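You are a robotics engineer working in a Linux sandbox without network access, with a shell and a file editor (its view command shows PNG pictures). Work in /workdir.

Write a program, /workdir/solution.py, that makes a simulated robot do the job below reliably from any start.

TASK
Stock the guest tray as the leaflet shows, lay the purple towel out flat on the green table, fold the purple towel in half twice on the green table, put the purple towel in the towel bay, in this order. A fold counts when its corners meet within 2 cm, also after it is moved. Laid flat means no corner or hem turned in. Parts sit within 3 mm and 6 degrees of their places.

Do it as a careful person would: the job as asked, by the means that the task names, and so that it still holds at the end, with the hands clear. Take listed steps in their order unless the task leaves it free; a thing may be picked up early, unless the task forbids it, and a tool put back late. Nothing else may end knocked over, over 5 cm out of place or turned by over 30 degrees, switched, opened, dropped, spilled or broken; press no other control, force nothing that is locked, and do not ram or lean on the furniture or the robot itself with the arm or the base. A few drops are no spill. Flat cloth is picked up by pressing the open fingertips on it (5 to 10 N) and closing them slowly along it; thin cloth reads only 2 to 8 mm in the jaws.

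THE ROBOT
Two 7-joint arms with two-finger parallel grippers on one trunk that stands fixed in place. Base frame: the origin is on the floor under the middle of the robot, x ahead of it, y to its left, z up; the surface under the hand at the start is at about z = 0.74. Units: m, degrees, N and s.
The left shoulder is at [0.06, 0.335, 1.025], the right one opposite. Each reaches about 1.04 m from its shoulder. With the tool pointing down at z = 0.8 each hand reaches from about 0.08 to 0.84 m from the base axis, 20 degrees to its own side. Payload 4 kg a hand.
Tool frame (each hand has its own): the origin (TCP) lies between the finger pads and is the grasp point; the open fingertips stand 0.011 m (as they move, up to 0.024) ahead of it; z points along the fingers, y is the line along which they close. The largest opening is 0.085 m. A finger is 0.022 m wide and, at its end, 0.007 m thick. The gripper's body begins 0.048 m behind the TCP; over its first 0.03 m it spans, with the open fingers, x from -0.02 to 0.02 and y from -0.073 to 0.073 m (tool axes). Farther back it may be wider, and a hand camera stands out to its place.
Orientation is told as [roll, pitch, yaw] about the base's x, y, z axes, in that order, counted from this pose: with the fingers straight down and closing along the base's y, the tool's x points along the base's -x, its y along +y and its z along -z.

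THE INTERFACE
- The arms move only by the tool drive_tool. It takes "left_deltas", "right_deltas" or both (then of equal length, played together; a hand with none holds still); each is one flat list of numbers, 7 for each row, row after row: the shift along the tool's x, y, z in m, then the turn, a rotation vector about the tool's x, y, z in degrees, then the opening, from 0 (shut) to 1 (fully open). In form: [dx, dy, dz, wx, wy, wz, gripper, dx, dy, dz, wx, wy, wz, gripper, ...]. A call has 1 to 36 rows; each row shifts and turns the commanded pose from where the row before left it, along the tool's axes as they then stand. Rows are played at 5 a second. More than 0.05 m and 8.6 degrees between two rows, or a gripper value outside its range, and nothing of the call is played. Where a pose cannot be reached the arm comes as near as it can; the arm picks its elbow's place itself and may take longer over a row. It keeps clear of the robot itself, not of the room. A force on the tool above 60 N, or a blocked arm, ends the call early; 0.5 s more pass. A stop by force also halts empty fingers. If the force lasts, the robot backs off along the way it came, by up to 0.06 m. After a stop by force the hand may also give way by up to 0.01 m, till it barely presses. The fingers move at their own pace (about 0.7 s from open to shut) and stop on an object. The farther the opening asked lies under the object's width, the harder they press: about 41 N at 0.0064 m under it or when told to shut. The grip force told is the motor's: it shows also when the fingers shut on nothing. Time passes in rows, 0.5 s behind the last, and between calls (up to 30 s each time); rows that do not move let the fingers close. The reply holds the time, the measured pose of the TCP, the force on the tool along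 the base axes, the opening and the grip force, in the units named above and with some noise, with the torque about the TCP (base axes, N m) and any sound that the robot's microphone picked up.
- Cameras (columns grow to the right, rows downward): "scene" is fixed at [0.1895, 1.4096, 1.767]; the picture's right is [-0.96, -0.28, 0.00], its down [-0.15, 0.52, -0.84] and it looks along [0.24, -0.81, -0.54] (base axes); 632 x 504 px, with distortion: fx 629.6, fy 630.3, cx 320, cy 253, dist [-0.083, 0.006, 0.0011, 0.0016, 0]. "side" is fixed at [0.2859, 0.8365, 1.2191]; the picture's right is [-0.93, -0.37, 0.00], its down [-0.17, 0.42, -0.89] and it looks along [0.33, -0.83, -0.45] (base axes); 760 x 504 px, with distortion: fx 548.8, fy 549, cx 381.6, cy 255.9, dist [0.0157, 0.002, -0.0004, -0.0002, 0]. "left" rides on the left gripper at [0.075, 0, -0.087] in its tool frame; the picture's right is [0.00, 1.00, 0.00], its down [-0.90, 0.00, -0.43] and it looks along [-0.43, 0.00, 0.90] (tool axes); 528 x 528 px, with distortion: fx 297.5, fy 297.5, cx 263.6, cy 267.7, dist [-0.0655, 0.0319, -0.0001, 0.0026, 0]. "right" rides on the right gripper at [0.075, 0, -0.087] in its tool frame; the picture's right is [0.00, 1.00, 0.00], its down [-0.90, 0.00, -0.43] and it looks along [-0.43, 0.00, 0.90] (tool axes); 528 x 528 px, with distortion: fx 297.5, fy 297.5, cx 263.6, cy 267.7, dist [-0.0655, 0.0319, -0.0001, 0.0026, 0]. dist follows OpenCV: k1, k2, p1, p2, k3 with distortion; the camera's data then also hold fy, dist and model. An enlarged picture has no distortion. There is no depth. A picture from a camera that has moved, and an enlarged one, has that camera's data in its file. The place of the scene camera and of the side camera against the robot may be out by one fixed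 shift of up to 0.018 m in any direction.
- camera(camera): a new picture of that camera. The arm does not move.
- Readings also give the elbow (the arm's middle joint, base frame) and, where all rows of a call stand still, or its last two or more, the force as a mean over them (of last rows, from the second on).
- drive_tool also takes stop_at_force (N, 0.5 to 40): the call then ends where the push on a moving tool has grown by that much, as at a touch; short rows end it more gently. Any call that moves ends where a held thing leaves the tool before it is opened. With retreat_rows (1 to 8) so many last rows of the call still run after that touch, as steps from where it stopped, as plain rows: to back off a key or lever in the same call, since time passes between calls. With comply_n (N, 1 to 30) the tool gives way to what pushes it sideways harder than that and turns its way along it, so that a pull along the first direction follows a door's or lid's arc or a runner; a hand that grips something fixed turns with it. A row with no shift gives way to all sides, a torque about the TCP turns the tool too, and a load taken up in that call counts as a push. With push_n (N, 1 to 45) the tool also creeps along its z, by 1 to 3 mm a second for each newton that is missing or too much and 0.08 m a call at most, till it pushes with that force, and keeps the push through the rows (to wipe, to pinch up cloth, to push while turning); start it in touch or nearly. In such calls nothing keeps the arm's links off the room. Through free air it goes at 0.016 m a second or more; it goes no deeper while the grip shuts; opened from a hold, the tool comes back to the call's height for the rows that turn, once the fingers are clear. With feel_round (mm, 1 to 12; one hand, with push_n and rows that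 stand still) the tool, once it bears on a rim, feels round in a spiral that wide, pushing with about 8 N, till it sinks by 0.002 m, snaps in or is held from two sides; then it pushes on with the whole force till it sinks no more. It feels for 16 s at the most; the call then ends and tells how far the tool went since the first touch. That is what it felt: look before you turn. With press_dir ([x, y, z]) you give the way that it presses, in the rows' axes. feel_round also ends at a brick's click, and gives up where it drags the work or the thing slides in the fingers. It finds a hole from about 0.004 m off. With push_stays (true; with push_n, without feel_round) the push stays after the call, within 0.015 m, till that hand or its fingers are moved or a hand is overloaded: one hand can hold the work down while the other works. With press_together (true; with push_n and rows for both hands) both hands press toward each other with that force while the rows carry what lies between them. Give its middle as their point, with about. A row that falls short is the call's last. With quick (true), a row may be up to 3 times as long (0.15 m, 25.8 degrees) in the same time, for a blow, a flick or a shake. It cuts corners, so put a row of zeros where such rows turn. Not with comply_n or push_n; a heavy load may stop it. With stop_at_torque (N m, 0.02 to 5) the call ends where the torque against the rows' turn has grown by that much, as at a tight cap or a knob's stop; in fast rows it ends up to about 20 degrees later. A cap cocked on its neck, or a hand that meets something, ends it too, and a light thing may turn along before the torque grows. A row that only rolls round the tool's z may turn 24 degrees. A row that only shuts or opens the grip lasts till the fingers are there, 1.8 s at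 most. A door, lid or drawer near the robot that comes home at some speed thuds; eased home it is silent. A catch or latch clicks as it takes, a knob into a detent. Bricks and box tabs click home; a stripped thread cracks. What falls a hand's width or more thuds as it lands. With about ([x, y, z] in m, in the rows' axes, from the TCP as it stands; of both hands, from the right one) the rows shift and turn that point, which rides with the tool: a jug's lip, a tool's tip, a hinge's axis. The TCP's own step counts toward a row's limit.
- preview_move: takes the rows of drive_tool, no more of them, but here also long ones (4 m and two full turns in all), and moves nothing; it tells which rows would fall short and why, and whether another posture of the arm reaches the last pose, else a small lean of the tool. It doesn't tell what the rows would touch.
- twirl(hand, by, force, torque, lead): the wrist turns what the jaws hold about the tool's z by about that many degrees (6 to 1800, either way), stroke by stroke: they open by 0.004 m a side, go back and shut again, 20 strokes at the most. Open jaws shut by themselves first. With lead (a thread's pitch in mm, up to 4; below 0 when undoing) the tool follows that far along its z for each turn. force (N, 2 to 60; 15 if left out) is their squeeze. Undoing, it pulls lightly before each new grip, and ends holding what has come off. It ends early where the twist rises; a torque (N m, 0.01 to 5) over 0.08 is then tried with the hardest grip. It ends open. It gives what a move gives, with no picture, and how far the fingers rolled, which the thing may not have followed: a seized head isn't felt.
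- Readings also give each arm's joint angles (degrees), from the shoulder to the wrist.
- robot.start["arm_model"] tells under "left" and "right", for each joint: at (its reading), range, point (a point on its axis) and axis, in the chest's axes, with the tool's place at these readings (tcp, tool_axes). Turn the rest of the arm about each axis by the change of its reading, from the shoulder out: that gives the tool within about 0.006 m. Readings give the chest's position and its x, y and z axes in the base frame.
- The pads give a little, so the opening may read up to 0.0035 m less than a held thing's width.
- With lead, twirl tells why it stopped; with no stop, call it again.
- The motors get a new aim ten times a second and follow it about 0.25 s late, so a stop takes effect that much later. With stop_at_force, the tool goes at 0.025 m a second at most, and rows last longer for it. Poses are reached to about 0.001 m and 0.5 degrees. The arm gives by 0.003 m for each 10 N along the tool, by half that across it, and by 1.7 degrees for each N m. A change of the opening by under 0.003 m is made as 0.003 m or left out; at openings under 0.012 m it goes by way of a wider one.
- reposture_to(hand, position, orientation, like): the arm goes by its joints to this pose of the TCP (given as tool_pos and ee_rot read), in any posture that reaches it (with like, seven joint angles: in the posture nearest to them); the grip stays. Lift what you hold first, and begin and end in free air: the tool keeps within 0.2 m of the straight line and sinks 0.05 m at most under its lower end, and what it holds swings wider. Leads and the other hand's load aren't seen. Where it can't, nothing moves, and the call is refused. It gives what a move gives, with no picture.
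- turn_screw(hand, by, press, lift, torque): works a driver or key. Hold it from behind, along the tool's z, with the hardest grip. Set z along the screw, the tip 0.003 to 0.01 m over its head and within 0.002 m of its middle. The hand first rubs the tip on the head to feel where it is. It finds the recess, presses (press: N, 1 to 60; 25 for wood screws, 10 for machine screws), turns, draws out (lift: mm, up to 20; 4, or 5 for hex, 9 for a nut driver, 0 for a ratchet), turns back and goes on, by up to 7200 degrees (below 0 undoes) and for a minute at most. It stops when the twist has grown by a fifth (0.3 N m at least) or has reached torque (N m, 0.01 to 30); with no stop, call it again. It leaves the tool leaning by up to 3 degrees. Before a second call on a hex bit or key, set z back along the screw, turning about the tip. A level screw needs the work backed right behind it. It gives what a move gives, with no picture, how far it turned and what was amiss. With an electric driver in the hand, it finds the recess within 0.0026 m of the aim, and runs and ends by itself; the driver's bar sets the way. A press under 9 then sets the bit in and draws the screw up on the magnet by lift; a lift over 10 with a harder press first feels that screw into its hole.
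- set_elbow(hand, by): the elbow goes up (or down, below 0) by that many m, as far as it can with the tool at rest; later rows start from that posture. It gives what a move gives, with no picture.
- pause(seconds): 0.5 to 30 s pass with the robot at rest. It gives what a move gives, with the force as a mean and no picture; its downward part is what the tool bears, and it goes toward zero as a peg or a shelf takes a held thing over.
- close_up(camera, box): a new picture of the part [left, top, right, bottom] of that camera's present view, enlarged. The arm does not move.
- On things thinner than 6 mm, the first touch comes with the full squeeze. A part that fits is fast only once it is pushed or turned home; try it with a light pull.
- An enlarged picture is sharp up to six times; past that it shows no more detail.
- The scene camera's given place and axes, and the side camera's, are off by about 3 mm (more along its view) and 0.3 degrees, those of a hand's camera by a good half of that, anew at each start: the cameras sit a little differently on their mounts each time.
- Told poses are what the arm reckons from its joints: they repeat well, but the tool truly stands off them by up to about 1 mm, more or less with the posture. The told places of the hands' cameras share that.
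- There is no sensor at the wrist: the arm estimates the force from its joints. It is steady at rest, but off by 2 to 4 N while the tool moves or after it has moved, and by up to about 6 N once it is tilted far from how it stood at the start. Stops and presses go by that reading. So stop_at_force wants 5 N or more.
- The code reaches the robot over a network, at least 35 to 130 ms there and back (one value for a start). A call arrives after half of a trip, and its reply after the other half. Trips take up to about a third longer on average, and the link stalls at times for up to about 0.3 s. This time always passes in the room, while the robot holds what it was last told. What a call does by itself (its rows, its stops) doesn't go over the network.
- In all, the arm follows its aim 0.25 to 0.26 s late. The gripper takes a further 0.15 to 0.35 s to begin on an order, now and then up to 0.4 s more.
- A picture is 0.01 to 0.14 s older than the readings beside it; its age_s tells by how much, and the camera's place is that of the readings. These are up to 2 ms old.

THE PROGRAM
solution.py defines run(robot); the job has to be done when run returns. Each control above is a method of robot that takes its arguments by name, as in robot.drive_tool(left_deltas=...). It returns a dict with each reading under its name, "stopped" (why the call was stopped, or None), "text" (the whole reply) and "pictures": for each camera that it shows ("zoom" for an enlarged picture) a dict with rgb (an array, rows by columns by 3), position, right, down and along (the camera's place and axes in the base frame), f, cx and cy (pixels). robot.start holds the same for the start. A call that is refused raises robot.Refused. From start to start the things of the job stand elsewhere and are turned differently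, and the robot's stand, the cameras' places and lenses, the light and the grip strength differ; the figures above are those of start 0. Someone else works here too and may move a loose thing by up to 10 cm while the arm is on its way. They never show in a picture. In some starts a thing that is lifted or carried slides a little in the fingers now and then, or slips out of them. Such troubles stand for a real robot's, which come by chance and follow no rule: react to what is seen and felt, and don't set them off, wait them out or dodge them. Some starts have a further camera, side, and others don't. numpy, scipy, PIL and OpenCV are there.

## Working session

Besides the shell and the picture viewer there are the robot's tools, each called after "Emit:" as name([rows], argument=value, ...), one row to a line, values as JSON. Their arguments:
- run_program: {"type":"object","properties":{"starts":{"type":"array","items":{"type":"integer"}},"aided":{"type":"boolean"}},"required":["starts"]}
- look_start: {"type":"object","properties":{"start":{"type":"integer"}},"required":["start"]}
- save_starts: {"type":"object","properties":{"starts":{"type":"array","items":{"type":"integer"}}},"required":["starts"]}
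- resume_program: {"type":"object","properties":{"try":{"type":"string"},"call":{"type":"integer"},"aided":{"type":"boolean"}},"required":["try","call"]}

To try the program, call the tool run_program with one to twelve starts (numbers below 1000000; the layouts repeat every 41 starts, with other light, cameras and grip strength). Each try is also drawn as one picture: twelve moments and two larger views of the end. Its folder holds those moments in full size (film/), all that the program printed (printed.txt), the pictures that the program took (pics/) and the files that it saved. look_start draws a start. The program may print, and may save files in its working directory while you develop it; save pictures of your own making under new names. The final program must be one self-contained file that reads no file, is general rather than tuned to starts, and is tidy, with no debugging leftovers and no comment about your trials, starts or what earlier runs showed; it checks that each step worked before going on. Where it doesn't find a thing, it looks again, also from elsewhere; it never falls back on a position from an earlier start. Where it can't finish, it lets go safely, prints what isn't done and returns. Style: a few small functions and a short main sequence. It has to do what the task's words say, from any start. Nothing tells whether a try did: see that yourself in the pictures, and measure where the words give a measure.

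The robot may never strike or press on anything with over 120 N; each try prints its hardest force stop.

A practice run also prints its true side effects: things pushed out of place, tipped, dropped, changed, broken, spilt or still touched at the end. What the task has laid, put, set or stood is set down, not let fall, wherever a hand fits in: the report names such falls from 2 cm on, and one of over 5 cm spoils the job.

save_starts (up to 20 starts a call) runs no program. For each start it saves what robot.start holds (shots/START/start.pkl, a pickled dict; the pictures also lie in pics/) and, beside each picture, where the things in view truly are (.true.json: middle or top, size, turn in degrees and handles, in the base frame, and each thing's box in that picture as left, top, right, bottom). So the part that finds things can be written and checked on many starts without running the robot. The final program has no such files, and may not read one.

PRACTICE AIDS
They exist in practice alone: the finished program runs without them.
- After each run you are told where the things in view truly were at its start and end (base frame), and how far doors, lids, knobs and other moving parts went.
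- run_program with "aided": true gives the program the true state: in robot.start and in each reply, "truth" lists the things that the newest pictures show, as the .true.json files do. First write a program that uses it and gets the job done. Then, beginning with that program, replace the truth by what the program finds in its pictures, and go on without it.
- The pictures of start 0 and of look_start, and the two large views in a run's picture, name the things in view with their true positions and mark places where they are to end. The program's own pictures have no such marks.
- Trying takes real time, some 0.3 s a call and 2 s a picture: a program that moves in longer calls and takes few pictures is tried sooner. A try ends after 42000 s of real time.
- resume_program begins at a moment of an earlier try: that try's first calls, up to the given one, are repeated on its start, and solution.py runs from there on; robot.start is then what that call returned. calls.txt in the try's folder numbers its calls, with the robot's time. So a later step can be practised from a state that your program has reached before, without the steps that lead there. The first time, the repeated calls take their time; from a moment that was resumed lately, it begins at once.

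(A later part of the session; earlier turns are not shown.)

Emit:
run_program(starts=[3,4,6,10,11,20,1], aided=true)

```text
start 3: the program ran to its end; ended at 125 s after 87 calls; force stops 0; side effects: guest mug is still touched; picture: runs/016_start3/film.png
truly, at the start (base frame, m): guest tray middle [0.574, -0.545, 0.753], turned -109.0 degrees; green rinsing cup middle [0.505, 0.255, 0.784], turned -90.0 degrees; green cup lid middle [0.304, 0.27, 0.758], turned 15.0 degrees; shampoo bottle middle [0.585, 0.14, 0.79], turned -90.0 degrees; body wash bottle middle [0.515, 0.14, 0.79], turned -90.0 degrees; white soap dish middle [0.3, 0.095, 0.754], turned 1.0 degrees; yellow soap bar middle [0.435, 0.155, 0.759], turned -90.0 degrees; toothbrush box middle [0.59, 0.275, 0.827], turned -90.0 degrees; toothbrush box middle [0.59, 0.215, 0.827], turned -90.0 degrees; purple towel middle [0.488, -0.156, 0.754], its own corners [[0.626, -0.046, 0.743], [0.385, 0.024, 0.744], [0.362, -0.267, 0.743], [0.555, -0.336, 0.758]], 62% lying open; green table top [0.67, -0.15, 0.74], turned -90.0 degrees; towel bay top [0.507, -0.522, 0.745], turned -109.0 degrees; grey parts board middle [0.47, 0.2, 0.753], turned -90.0 degrees; leaflet middle [0.837, -0.137, 0.873], turned -91.0 degrees
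truly, at the end (base frame, m): guest tray middle [0.574, -0.545, 0.753], turned -109.0 degrees; green rinsing cup middle [0.325, -0.119, 0.778], turned -90.0 degrees; green cup lid middle [0.304, 0.27, 0.758], turned 15.0 degrees; shampoo bottle middle [0.585, 0.14, 0.79], turned -90.0 degrees; body wash bottle middle [0.515, 0.14, 0.79], turned -90.0 degrees; white soap dish middle [0.3, 0.095, 0.754], turned 1.0 degrees; yellow soap bar middle [0.435, 0.155, 0.759], turned -90.0 degrees; toothbrush box middle [0.59, 0.275, 0.827], turned -90.0 degrees; toothbrush box middle [0.59, 0.215, 0.827], turned -90.0 degrees; purple towel middle [0.488, -0.156, 0.754], its own corners [[0.626, -0.046, 0.743], [0.385, 0.024, 0.744], [0.362, -0.267, 0.743], [0.555, -0.336, 0.758]], 62% lying open; green table top [0.67, -0.15, 0.74], turned -90.0 degrees; towel bay top [0.507, -0.522, 0.745], turned -109.0 degrees; grey parts board middle [0.47, 0.2, 0.753], turned -90.0 degrees
Trouble: the fingers missed the cup
Trouble: the fingers missed the cup
Trouble: the fingers missed the cup
Trouble: the fingers missed the cup
Not done: too many attempts

start 4: the program ran to its end; ended at 550 s after 339 calls; force stops 0; side effects: none; picture: runs/016_start4/film.png
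truly, at the start (base frame, m): guest tray middle [0.621, -0.445, 0.753], turned -69.0 degrees; green rinsing cup middle [0.562, 0.339, 0.784], turned -90.0 degrees; green cup lid middle [0.472, 0.338, 0.761], turned -90.0 degrees; shampoo bottle middle [0.642, 0.224, 0.79], turned -90.0 degrees; body wash bottle middle [0.572, 0.224, 0.79], turned -90.0 degrees; white soap dish middle [0.364, 0.195, 0.754], turned -160.0 degrees; yellow soap bar middle [0.492, 0.238, 0.759], turned -90.0 degrees; toothbrush box middle [0.647, 0.359, 0.827], turned -90.0 degrees; toothbrush box middle [0.647, 0.299, 0.827], turned -90.0 degrees; purple towel middle [0.604, -0.063, 0.754], its own corners [[0.746, 0.042, 0.743], [0.507, 0.121, 0.744], [0.474, -0.17, 0.743], [0.664, -0.246, 0.758]], 63% lying open; green table top [0.72, -0.05, 0.74], turned -90.0 degrees; towel bay top [0.556, -0.47, 0.745], turned -69.0 degrees; grey parts board middle [0.527, 0.283, 0.753], turned -90.0 degrees
truly, at the end (base frame, m): guest tray middle [0.621, -0.445, 0.753], turned -69.0 degrees; green rinsing cup middle [0.726, -0.34, 0.791], turned -114.0 degrees; green cup lid middle [0.726, -0.34, 0.836], turned -115.0 degrees; shampoo bottle middle [0.687, -0.434, 0.788], turned -144.0 degrees; body wash bottle middle [0.71, -0.492, 0.788], turned -83.0 degrees; white soap dish middle [0.663, -0.367, 0.769], turned 110.0 degrees; yellow soap bar middle [0.662, -0.367, 0.776], turned -69.0 degrees; toothbrush box middle [0.779, -0.462, 0.825], turned -69.0 degrees; toothbrush box middle [0.758, -0.406, 0.825], turned 111.0 degrees; purple towel middle [0.604, -0.063, 0.754], its own corners [[0.746, 0.042, 0.743], [0.507, 0.121, 0.744], [0.474, -0.17, 0.743], [0.664, -0.246, 0.758]],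 63% lying open; green table top [0.72, -0.05, 0.74], turned -90.0 degrees; towel bay top [0.556, -0.47, 0.745], turned -69.0 degrees; grey parts board middle [0.527, 0.283, 0.753], turned -90.0 degrees
Trouble: the fingers missed the cup
Trouble: the fingers missed the cup
Trouble: the fingers missed the cup

start 6: the program ran to its end; ended at 150 s after 88 calls; force stops 0; side effects: guest mug is still touched; picture: runs/016_start6/film.png
truly, at the start (base frame, m): guest tray middle [0.564, -0.446, 0.753], turned -89.0 degrees; green rinsing cup middle [0.519, 0.276, 0.784], turned -92.0 degrees; green cup lid middle [0.429, 0.279, 0.761], turned -92.0 degrees; shampoo bottle middle [0.595, 0.158, 0.79], turned -92.0 degrees; body wash bottle middle [0.525, 0.161, 0.79], turned -92.0 degrees; white soap dish middle [0.325, 0.218, 0.755], turned 37.0 degrees; yellow soap bar middle [0.445, 0.179, 0.759], turned -92.0 degrees; toothbrush box middle [0.605, 0.293, 0.827], turned -92.0 degrees; toothbrush box middle [0.603, 0.233, 0.827], turned -92.0 degrees; purple towel middle [0.503, -0.072, 0.754], its own corners [[0.658, 0.013, 0.743], [0.428, 0.121, 0.746], [0.36, -0.159, 0.743], [0.538, -0.26, 0.758]], 63% lying open; green table top [0.67, -0.1, 0.74], turned -90.0 degrees; towel bay top [0.494, -0.447, 0.745], turned -89.0 degrees; grey parts board middle [0.482, 0.222, 0.753], turned -92.0 degrees; leaflet middle [0.818, -0.088, 0.873], turned -87.0 degrees
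truly, at the end (base frame, m): guest tray middle [0.564, -0.446, 0.753], turned -89.0 degrees; green rinsing cup middle [0.355, 0.014, 0.778], turned -91.0 degrees; green cup lid middle [0.429, 0.279, 0.761], turned -92.0 degrees; shampoo bottle middle [0.595, 0.158, 0.79], turned -92.0 degrees; body wash bottle middle [0.525, 0.161, 0.79], turned -92.0 degrees; white soap dish middle [0.325, 0.218, 0.755], turned 37.0 degrees; yellow soap bar middle [0.445, 0.179, 0.759], turned -92.0 degrees; toothbrush box middle [0.605, 0.293, 0.827], turned -92.0 degrees; toothbrush box middle [0.603, 0.233, 0.827], turned -92.0 degrees; purple towel middle [0.503, -0.072, 0.754], its own corners [[0.658, 0.013, 0.743], [0.428, 0.121, 0.746], [0.36, -0.159, 0.743], [0.538, -0.26, 0.758]], 63% lying open; green table top [0.67, -0.1, 0.74], turned -90.0 degrees; towel bay top [0.494, -0.447, 0.745], turned -89.0 degrees; grey parts board middle [0.482, 0.222, 0.753], turned -92.0 degrees; brown carton back bottom flap middle [0.386, -0.045, 0.546], turned to 0.0 degrees (shut 90.0, open 0.0); brown carton front bottom flap middle [0.386, 0.105, 0.537], turned to 0.0 degrees (shut 90.0, open 0.0); brown carton left bottom flap middle [0.39, 0.14, 0.543], turned to 0.0 degrees (shut 90.0, open 0.0)
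truly, parts that move: brown carton left bottom flap turns from 90 (shut) to 0 (open) degrees: 0 at the start, 0 to 0 on the way, 0 at the end; brown carton front bottom flap turns from 90 (shut) to 0 (open) degrees: 0 at the start, 0 to 0 on the way, 0 at the end; brown carton back bottom flap turns from 90 (shut) to 0 (open) degrees: 0 at the start, 0 to 0 on the way, 0 at the end
Trouble: the fingers missed the cup
Trouble: the fingers missed the cup
Trouble: the fingers missed the cup
Trouble: the fingers missed the cup
Not done: too many attempts

start 10: the program ran to its end; ended at 125 s after 71 calls; force stops 0; side effects: none; picture: runs/016_start10/film.png
truly, at the start (base frame, m): guest tray middle [0.731, -0.587, 0.753], turned 29.0 degrees; green rinsing cup middle [0.409, 0.241, 0.784], turned 68.0 degrees; green cup lid middle [0.501, 0.226, 0.761], turned -89.0 degrees; shampoo bottle middle [0.674, 0.116, 0.79], turned -89.0 degrees; body wash bottle middle [0.604, 0.114, 0.79], turned -89.0 degrees; white soap dish middle [0.42, 0.127, 0.756], turned -46.0 degrees; yellow soap bar middle [0.524, 0.127, 0.759], turned -89.0 degrees; toothbrush box middle [0.675, 0.251, 0.827], turned -89.0 degrees; toothbrush box middle [0.677, 0.191, 0.827], turned -89.0 degrees; purple towel middle [0.646, -0.116, 0.754], its own corners [[0.778, 0.001, 0.743], [0.534, 0.058, 0.744], [0.526, -0.233, 0.743], [0.722, -0.293, 0.758]], 63% lying open; green table top [0.77, -0.15, 0.74], turned -90.0 degrees; towel bay top [0.765, -0.649, 0.745], turned 29.0 degrees; grey parts board middle [0.557, 0.173, 0.753], turned -89.0 degrees
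truly, at the end (base frame, m): guest tray middle [0.731, -0.587, 0.753], turned 29.0 degrees; green rinsing cup middle [0.468, -0.294, 0.768], turned -19.0 degrees; green cup lid middle [0.501, 0.226, 0.761], turned -89.0 degrees; shampoo bottle middle [0.674, 0.116, 0.79], turned -89.0 degrees; body wash bottle middle [0.604, 0.114, 0.79], turned -89.0 degrees; white soap dish middle [0.42, 0.127, 0.756], turned -46.0 degrees; yellow soap bar middle [0.524, 0.127, 0.759], turned -89.0 degrees; toothbrush box middle [0.675, 0.251, 0.827], turned -89.0 degrees; toothbrush box middle [0.677, 0.191, 0.827], turned -89.0 degrees; purple towel middle [0.646, -0.116, 0.754], its own corners [[0.778, 0.001, 0.743], [0.534, 0.058, 0.744], [0.526, -0.233, 0.743], [0.721, -0.293, 0.758]], 63% lying open; green table top [0.77, -0.15, 0.74], turned -90.0 degrees; towel bay top [0.765, -0.649, 0.745], turned 29.0 degrees; grey parts board middle [0.557, 0.173, 0.753], turned -89.0 degrees
Trouble: stopped in row 10 (right hand): the held thing left the tool; the commanded pose is now the measured one
Trouble: the cup is not to be seen
Trouble: neither hand can get at the cup
Trouble: neither hand can get at the cup
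Not done: too many attempts

start 11: the program ran to its end; ended at 153 s after 97 calls; force stops 0; side effects: guest mug is still touched; picture: runs/016_start11/film.png
truly, at the start (base frame, m): guest tray middle [0.508, -0.523, 0.753], turned -51.0 degrees; green rinsing cup middle [0.511, 0.314, 0.784], turned -91.0 degrees; green cup lid middle [0.421, 0.315, 0.761], turned -91.0 degrees; shampoo bottle middle [0.283, 0.321, 0.755], turned -89.0 degrees; body wash bottle middle [0.519, 0.199, 0.79], turned -91.0 degrees; white soap dish middle [0.327, 0.177, 0.756], turned -108.0 degrees; yellow soap bar middle [0.44, 0.215, 0.759], turned -91.0 degrees; toothbrush box middle [0.596, 0.333, 0.827], turned -91.0 degrees; toothbrush box middle [0.595, 0.273, 0.827], turned -91.0 degrees; purple towel middle [0.489, -0.127, 0.754], its own corners [[0.636, -0.029, 0.743], [0.401, 0.061, 0.744], [0.355, -0.228, 0.743], [0.541, -0.312, 0.758]], 63% lying open; green table top [0.67, -0.1, 0.74], turned -90.0 degrees; towel bay top [0.453, -0.567, 0.745], turned -51.0 degrees; grey parts board middle [0.475, 0.259, 0.753], turned -91.0 degrees; leaflet middle [0.841, -0.031, 0.873], turned -98.0 degrees
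truly, at the end (base frame, m): guest tray middle [0.508, -0.523, 0.753], turned -51.0 degrees; green rinsing cup middle [0.523, 0.086, 0.778], turned -90.0 degrees; green cup lid middle [0.421, 0.315, 0.761], turned -91.0 degrees; shampoo bottle middle [0.283, 0.321, 0.755], turned -89.0 degrees; body wash bottle middle [0.519, 0.199, 0.79], turned -91.0 degrees; white soap dish middle [0.327, 0.177, 0.756], turned -108.0 degrees; yellow soap bar middle [0.44, 0.215, 0.759], turned -91.0 degrees; toothbrush box middle [0.596, 0.333, 0.827], turned -91.0 degrees; toothbrush box middle [0.595, 0.273, 0.827], turned -91.0 degrees; purple towel middle [0.489, -0.127, 0.754], its own corners [[0.636, -0.029, 0.743], [0.401, 0.061, 0.744], [0.355, -0.228, 0.743], [0.541, -0.312, 0.758]], 63% lying open; green table top [0.67, -0.1, 0.74], turned -90.0 degrees; towel bay top [0.453, -0.567, 0.745], turned -51.0 degrees; grey parts board middle [0.475, 0.259, 0.753], turned -91.0 degrees; leaflet middle [0.841, -0.031, 0.873], turned -98.0 degrees
Trouble: the fingers missed the cup
Trouble: the fingers missed the cup
Trouble: the fingers missed the cup
Trouble: the fingers missed the cup
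Not done: too many attempts

start 20: the program ran to its end; ended at 697 s after 432 calls; force stops 0; side effects: none; picture: runs/016_start20/film.png
truly, at the start (base frame, m): guest tray middle [0.583, -0.528, 0.753], turned -41.0 degrees; green rinsing cup middle [0.57, 0.322, 0.784], turned -94.0 degrees; green cup lid middle [0.48, 0.329, 0.761], turned -94.0 degrees; shampoo bottle middle [0.641, 0.201, 0.79], turned -94.0 degrees; body wash bottle middle [0.407, 0.26, 0.79], turned 80.0 degrees; white soap dish middle [0.367, 0.346, 0.754], turned 115.0 degrees; yellow soap bar middle [0.369, 0.209, 0.758], turned 6.0 degrees; toothbrush box middle [0.656, 0.336, 0.827], turned -94.0 degrees; toothbrush box middle [0.652, 0.276, 0.827], turned -94.0 degrees; purple towel middle [0.548, -0.073, 0.754], its own corners [[0.697, 0.021, 0.743], [0.465, 0.117, 0.744], [0.411, -0.17, 0.743], [0.594, -0.26, 0.758]], 63% lying open; green table top [0.72, -0.1, 0.74], turned -90.0 degrees; towel bay top [0.537, -0.58, 0.745], turned -41.0 degrees; grey parts board middle [0.531, 0.27, 0.753], turned -94.0 degrees
truly, at the end (base frame, m): guest tray middle [0.583, -0.528, 0.753], turned -41.0 degrees; green rinsing cup middle [0.625, -0.386, 0.791], turned -106.0 degrees; green cup lid middle [0.625, -0.386, 0.836], turned -108.0 degrees; shampoo bottle middle [0.636, -0.487, 0.788], turned -156.0 degrees; body wash bottle middle [0.684, -0.528, 0.788], turned 67.0 degrees; white soap dish middle [0.581, -0.442, 0.772], turned -41.0 degrees; yellow soap bar middle [0.582, -0.441, 0.779], turned -41.0 degrees; toothbrush box middle [0.73, -0.468, 0.825], turned -41.0 degrees; toothbrush box middle [0.685, -0.429, 0.825], turned -41.0 degrees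; purple towel middle [0.548, -0.073, 0.754], its own corners [[0.697, 0.021, 0.743], [0.465, 0.117, 0.744], [0.411, -0.17, 0.743], [0.594, -0.26, 0.758]], 63% lying open; green table top [0.72, -0.1, 0.74], turned -90.0 degrees; towel bay top [0.537, -0.58, 0.745], turned -41.0 degrees; grey parts board middle [0.53, 0.27, 0.753], turned -94.0 degrees
Trouble: stopped in row 6 (right hand): the held thing left the tool; the commanded pose is now the measured one
Trouble: the toothbrush box would not go into its seat
Trouble: the soap dish does not sit in its place
Trouble: stopped in row 6 (left hand): the held thing left the tool; the commanded pose is now the measured one
Trouble: stopped in row 7 (right hand): the held thing left the tool; the commanded pose is now the measured one
Trouble: stopped in row 5 (left hand): the held thing left the tool; the commanded pose is now the measured one

start 1: the program ran to its end; ended at 400 s after 251 calls; force stops 0; side effects: none; picture: runs/016_start1/film.png
truly, at the start (base frame, m): guest tray middle [0.641, -0.495, 0.753], turned 103.0 degrees; green rinsing cup middle [0.298, 0.28, 0.781], turned -123.0 degrees; green cup lid middle [0.416, 0.291, 0.761], turned -88.0 degrees; shampoo bottle middle [0.59, 0.182, 0.79], turned -88.0 degrees; body wash bottle middle [0.52, 0.179, 0.79], turned -88.0 degrees; white soap dish middle [0.368, 0.175, 0.756], turned 95.0 degrees; yellow soap bar middle [0.44, 0.192, 0.759], turned -88.0 degrees; toothbrush box middle [0.591, 0.317, 0.827], turned -88.0 degrees; toothbrush box middle [0.593, 0.257, 0.827], turned -88.0 degrees; purple towel middle [0.511, -0.099, 0.754], its own corners [[0.647, 0.015, 0.743], [0.403, 0.078, 0.744], [0.388, -0.213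, 0.743], [0.583, -0.277, 0.758]], 63% lying open; green table top [0.67, -0.1, 0.74], turned -90.0 degrees; towel bay top [0.709, -0.48, 0.745], turned 103.0 degrees; grey parts board middle [0.473, 0.238, 0.753], turned -88.0 degrees
truly, at the end (base frame, m): guest tray middle [0.641, -0.495, 0.753], turned 103.0 degrees; green rinsing cup middle [0.523, -0.585, 0.791], turned -124.0 degrees; green cup lid middle [0.523, -0.585, 0.836], turned -91.0 degrees; shampoo bottle middle [0.573, -0.496, 0.788], turned -91.0 degrees; body wash bottle middle [0.56, -0.436, 0.788], turned -91.0 degrees; white soap dish middle [0.589, -0.567, 0.769], turned 102.0 degrees; yellow soap bar middle [0.59, -0.567, 0.776], turned -78.0 degrees; toothbrush box middle [0.487, -0.456, 0.825], turned -77.0 degrees; toothbrush box middle [0.499, -0.515, 0.825], turned -77.0 degrees; purple towel middle [0.511, -0.099, 0.754], its own corners [[0.647, 0.015, 0.743], [0.403, 0.078, 0.744], [0.388, -0.213, 0.743], [0.583, -0.277, 0.758]], 63% lying open; green table top [0.67, -0.1, 0.74], turned -90.0 degrees; towel bay top [0.709, -0.48, 0.745], turned 103.0 degrees; white parts board middle [0.475, -0.29, 0.538], turned -90.0 degrees; grey parts board middle [0.473, 0.238, 0.753], turned -88.0 degrees
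```

```bash
cd /workdir && ls && wc -l src/*.py && cat build.sh && ls runs | tail -20
```

```text
build.sh
dev
pics
runs
shots
solution.py
src
start0
view
   93 src/a_geometry.py
  150 src/b_motion.py
  100 src/c_shapes.py
  278 src/d_vision.py
  178 src/e_scene.py
  197 src/f_planning.py
  211 src/g_parts.py
   31 src/y_dev.py
   51 src/z_main.py
 1289 total
#!/bin/bash
# dev build: all sources; "./build.sh final" strips the dev lines
cd /workdir
if [ "$1" = final ]; then cat src/*.py | grep -v '#dev$' > solution.py; else cat src/*.py > solution.py; fi
python3 -c "import solution" && wc -l solution.py
013_start30
013_start36
013_start39
014_start0
014_start2
014_start5
014_start7
015_start10
015_start11
015_start20
015_start3
015_start4
015_start6
016_start1
016_start10
016_start11
016_start20
016_start3
016_start4
016_start6
```

```bash
cd /workdir && cat src/a_geometry.py src/b_motion.py
```

```text
"""Stock the guest tray, then flatten, fold and stow the towel.

The left hand fetches each part to a free spot of the table, and the right hand seats it in the
tray. Everything is located by fitting shape models to the pictures of the hand cameras.
Units are metres, degrees and newtons; poses are 4 x 4 matrices in the base frame.
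"""
import copy
import itertools
from contextlib import suppress
from dataclasses import dataclass, replace
from functools import cached_property, lru_cache

import cv2
import numpy as np
from scipy import ndimage
from scipy.spatial.transform import Rotation

X, Y, Z = np.eye(3)
TABLE = 0.74
JAWS = 0.085
DOWN = np.diag([-1.0, 1.0, -1.0])


class Trouble(Exception):
    """A step did not work out; the scene has to be looked at again."""


# ---------------------------------------------------------------- geometry

def unit(v):
    return v / np.maximum(np.linalg.norm(v, axis=-1, keepdims=True), 1e-12)


def flat(v):
    return np.asarray(v, float) * (1, 1, 0)


def distance(a, b):
    return float(np.linalg.norm(np.asarray(a) - b))


def heading(v):
    return np.degrees(np.arctan2(v[1], v[0]))


def nearest_turn(angle, to):
    """The same direction as this angle, within half a turn of another."""
    return to + (angle - to + 180) % 360 - 180


def angle_between(a, b):
    return np.degrees(np.arccos(np.clip(unit(a) @ unit(b), -1, 1)))


def turn(axis, degrees=1.0):
    return Rotation.from_rotvec(np.asarray(axis, float) * degrees, degrees=True).as_matrix()


def rotvec(rotation):
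    return Rotation.from_matrix(rotation).as_rotvec(degrees=True)


def pose(position=(0, 0, 0), rotation=np.eye(3)):
    result = np.eye(4)
    result[:3, :3], result[:3, 3] = rotation, position
    return result


def place(frame, points):
    return np.asarray(points) @ frame[:3, :3].T + frame[:3, 3]


def moved(frame, shift):
    return pose(shift) @ frame


def inverse(frame):
    return np.linalg.inv(frame)


def swing(start, end):
    """The shortest rotation, as a vector in degrees, that takes one direction to another."""
    return unit(np.cross(start, end)) * angle_between(start, end)


def tool_pose(position, yaw, lean=(0, 0, 0)):
    return pose(position, turn(lean) @ turn(Z, yaw) @ DOWN)


def yaw_and_lean(tool):
    lean = swing(-Z, tool[:3, 2])
    return heading(turn(lean).T @ tool[:3, :3] @ -X), lean


# ---------------------------------------------------------------- moving the arms

UPPER_ARM, FOREARM, WRIST_TO_TOOL = 0.421, 0.314, 0.3095


def tip_ahead(width):
    """How far the fingertips stand ahead of the tool point at this opening."""
    return 0.024 - 0.013 * (width / JAWS) ** 2


class Hand:
    """One arm: the pose that it was last sent to, and the rows that wait to be played."""

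    def __init__(self, arms, name, side):
        self.arms, self.name, self.side = arms, name, side
        self.shoulder = np.array([0.06, 0.335 * side, 1.025])
        self.opening = min(self.reading('width'), JAWS)
        self.load = self.held = None  # the part in the jaws, and its pose in the tool's frame
        self.resume()

    def reading(self, what):
        return self.arms.latest[f'{self.name}_{what}']

    def measured(self):
        rotation = Rotation.from_euler('xyz', self.reading('ee_rot'), degrees=True).as_matrix()
        return pose(self.reading('tool_pos'), rotation @ DOWN)

    def resume(self):
        """Carry on from where the arm really is."""
        self.rows, self.aim = [], self.measured()
        self.yaw = self.unwound(self.aim, self.reading('joint angles')[6])

    def wrist_and_elbow(self, tool):
        """Where they are from the shoulder at this pose, with the elbow up."""
        arm = tool[:3, 3] - WRIST_TO_TOOL * tool[:3, 2] - self.shoulder
        along = min((arm @ arm + UPPER_ARM ** 2 - FOREARM ** 2) / (2 * np.linalg.norm(arm)), UPPER_ARM)
        return arm, unit(arm) * along + unit(Z - unit(arm) * unit(arm)[2]) * np.sqrt(UPPER_ARM ** 2 - along ** 2)

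    def posture(self, tool):
        """Bearing, span, wrist bend, forearm roll and wrist winding at this pose, with the elbow up."""
        arm, elbow = self.wrist_and_elbow(tool)
        hinge = np.cross(tool[:3, 2], arm - elbow) @ tool[:3, :3]
        winding = nearest_turn(self.side * (90 - heading(hinge)), 15)
        roll = angle_between(tool[:3, :3] @ hinge, np.cross(arm, Z))
        return heading(arm), np.linalg.norm(arm), angle_between(arm - elbow, tool[:3, 2]), roll, winding

    def unwound(self, tool, winding=15):
        """The yaw of a pose, counted so that the wrist is wound about this much there."""
        bearing, *_, exact = self.posture(tool)
        return nearest_turn(yaw_and_lean(tool)[0], bearing + 180 - self.side * nearest_turn(exact, winding))

    def reaches(self, tool):
        _, span, bend, roll, winding = self.posture(tool)
        return 0.275 < span < 0.72 and 18 < bend < 110 and roll < 85 and -158 < winding < 188

    def path(self, start, yaw, goal, stride):
        """Evenly spaced poses from start (at this unwound yaw) to goal, and the yaw at the end."""
        end = self.unwound(goal)
        if abs(nearest_turn(end, yaw) - yaw) < 5:
            end = nearest_turn(end, yaw)
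        lean, last_lean = yaw_and_lean(start)[1], yaw_and_lean(goal)[1]
        turning = np.hypot(end - yaw, distance(lean, last_lean)) * 1.06
        count = int(max(1, np.ceil(distance(start[:3, 3], goal[:3, 3]) / stride), np.ceil(turning / 8)))
        return [tool_pose(start[:3, 3] + (goal[:3, 3] - start[:3, 3]) * t, yaw + (end - yaw) * t,
                          lean + (last_lean - lean) * t) for t in np.arange(1, count + 1) / count], end

    def step(self, goal, opening=None):
        """Queue one row."""
        change = inverse(self.aim) @ goal
        self.opening = self.opening if opening is None else float(np.clip(opening, 0, JAWS))
        self.rows.append([*change[:3, 3], *rotvec(change[:3, :3]), self.opening / JAWS])
        self.aim = goal

    def go(self, goal, opening=None, stride=0.045):
        """Queue a straight move."""
        poses, self.yaw = self.path(self.aim, self.yaw, goal, stride)
        for each in poses:
            self.step(each, opening)
        return self

    def shift(self, by, opening=None, stride=0.045):
        return self.go(moved(self.aim, by), opening, stride)

    def grip(self, opening):
        self.step(self.aim, opening)
        self.play()

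    def reposture(self, tool):
        """Go to a pose by the joints, ending with the elbow up."""
        bearing, _, bend, _, winding = self.posture(tool)
        angles = Rotation.from_matrix(tool[:3, :3] @ DOWN).as_euler('xyz', degrees=True)
        self.arms.call('reposture_to', hand=self.name, position=tool[:3, 3].tolist(), orientation=angles.tolist(),
                       like=[-float(bearing), 20, 0, 80, 0, float(bend), float(winding)])
        self.resume()

    def play(self, **options):
        return self.arms.play(**options)

    def arrive(self):
        """Run the queued rows, and raise the elbow again if it has sunk on the way."""
        self.play()
        sunk = self.shoulder[2] + self.wrist_and_elbow(self.aim)[1][2] - self.reading('elbow')[2]
        if sunk > 0.035:
            note('elbow', self.name, round(sunk, 3), self.reading('joint angles'))  #dev
            with suppress(Trouble):
                self.arms.call('set_elbow', hand=self.name, by=float(sunk))
            self.resume()
            note('   ->', self.reading('joint angles'))  #dev


class Arms:
    """Plays the queued rows of both hands together and keeps the newest readings."""

    def __init__(self, robot):
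        self.robot, self.latest = robot, robot.start
        self.left, self.right = self.hands = Hand(self, 'left', 1), Hand(self, 'right', -1)

    def call(self, control, **arguments):
        try:
            reply = getattr(self.robot, control)(**arguments)
        except self.robot.Refused as refusal:
            for hand in self.hands:
                hand.resume()
            raise Trouble(f'{control} was refused: {refusal}') from refusal
        self.latest = reply if 'left_tool_pos' in reply else self.latest
        return reply

    def play(self, **options):
        """Run the queued rows. With options the tool may feel its way; tells why it stopped."""
        movers = [hand for hand in self.hands if hand.rows]
        stopped = None
        while not stopped and any(hand.rows for hand in movers):
            count = min(36, max(len(hand.rows) for hand in movers))
            deltas = {}
            for hand in movers:
                rows = (hand.rows + [[0] * 6 + [hand.opening / JAWS]] * count)[:count]
                deltas[f'{hand.name}_deltas'] = [float(value) for row in rows for value in row]
                hand.rows = hand.rows[count:]
            stopped = self.call('drive_tool', **deltas, **options)['stopped']
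        for hand in movers:
            error = inverse(hand.aim) @ hand.measured()
            if not options and (np.linalg.norm(error[:3, 3]) > 0.012 or np.linalg.norm(rotvec(error[:3, :3])) > 5):
                stopped = stopped or f'the {hand.name} hand fell short'
            hand.resume()
        if stopped and 'force on the tool changed' not in stopped and 'feel_round' not in options: note('stopped:', stopped, [l for l in self.latest['text'].split('\n') if 'reach' in l])  #dev
        if stopped and not options:
            raise Trouble(stopped)
        return stopped
```

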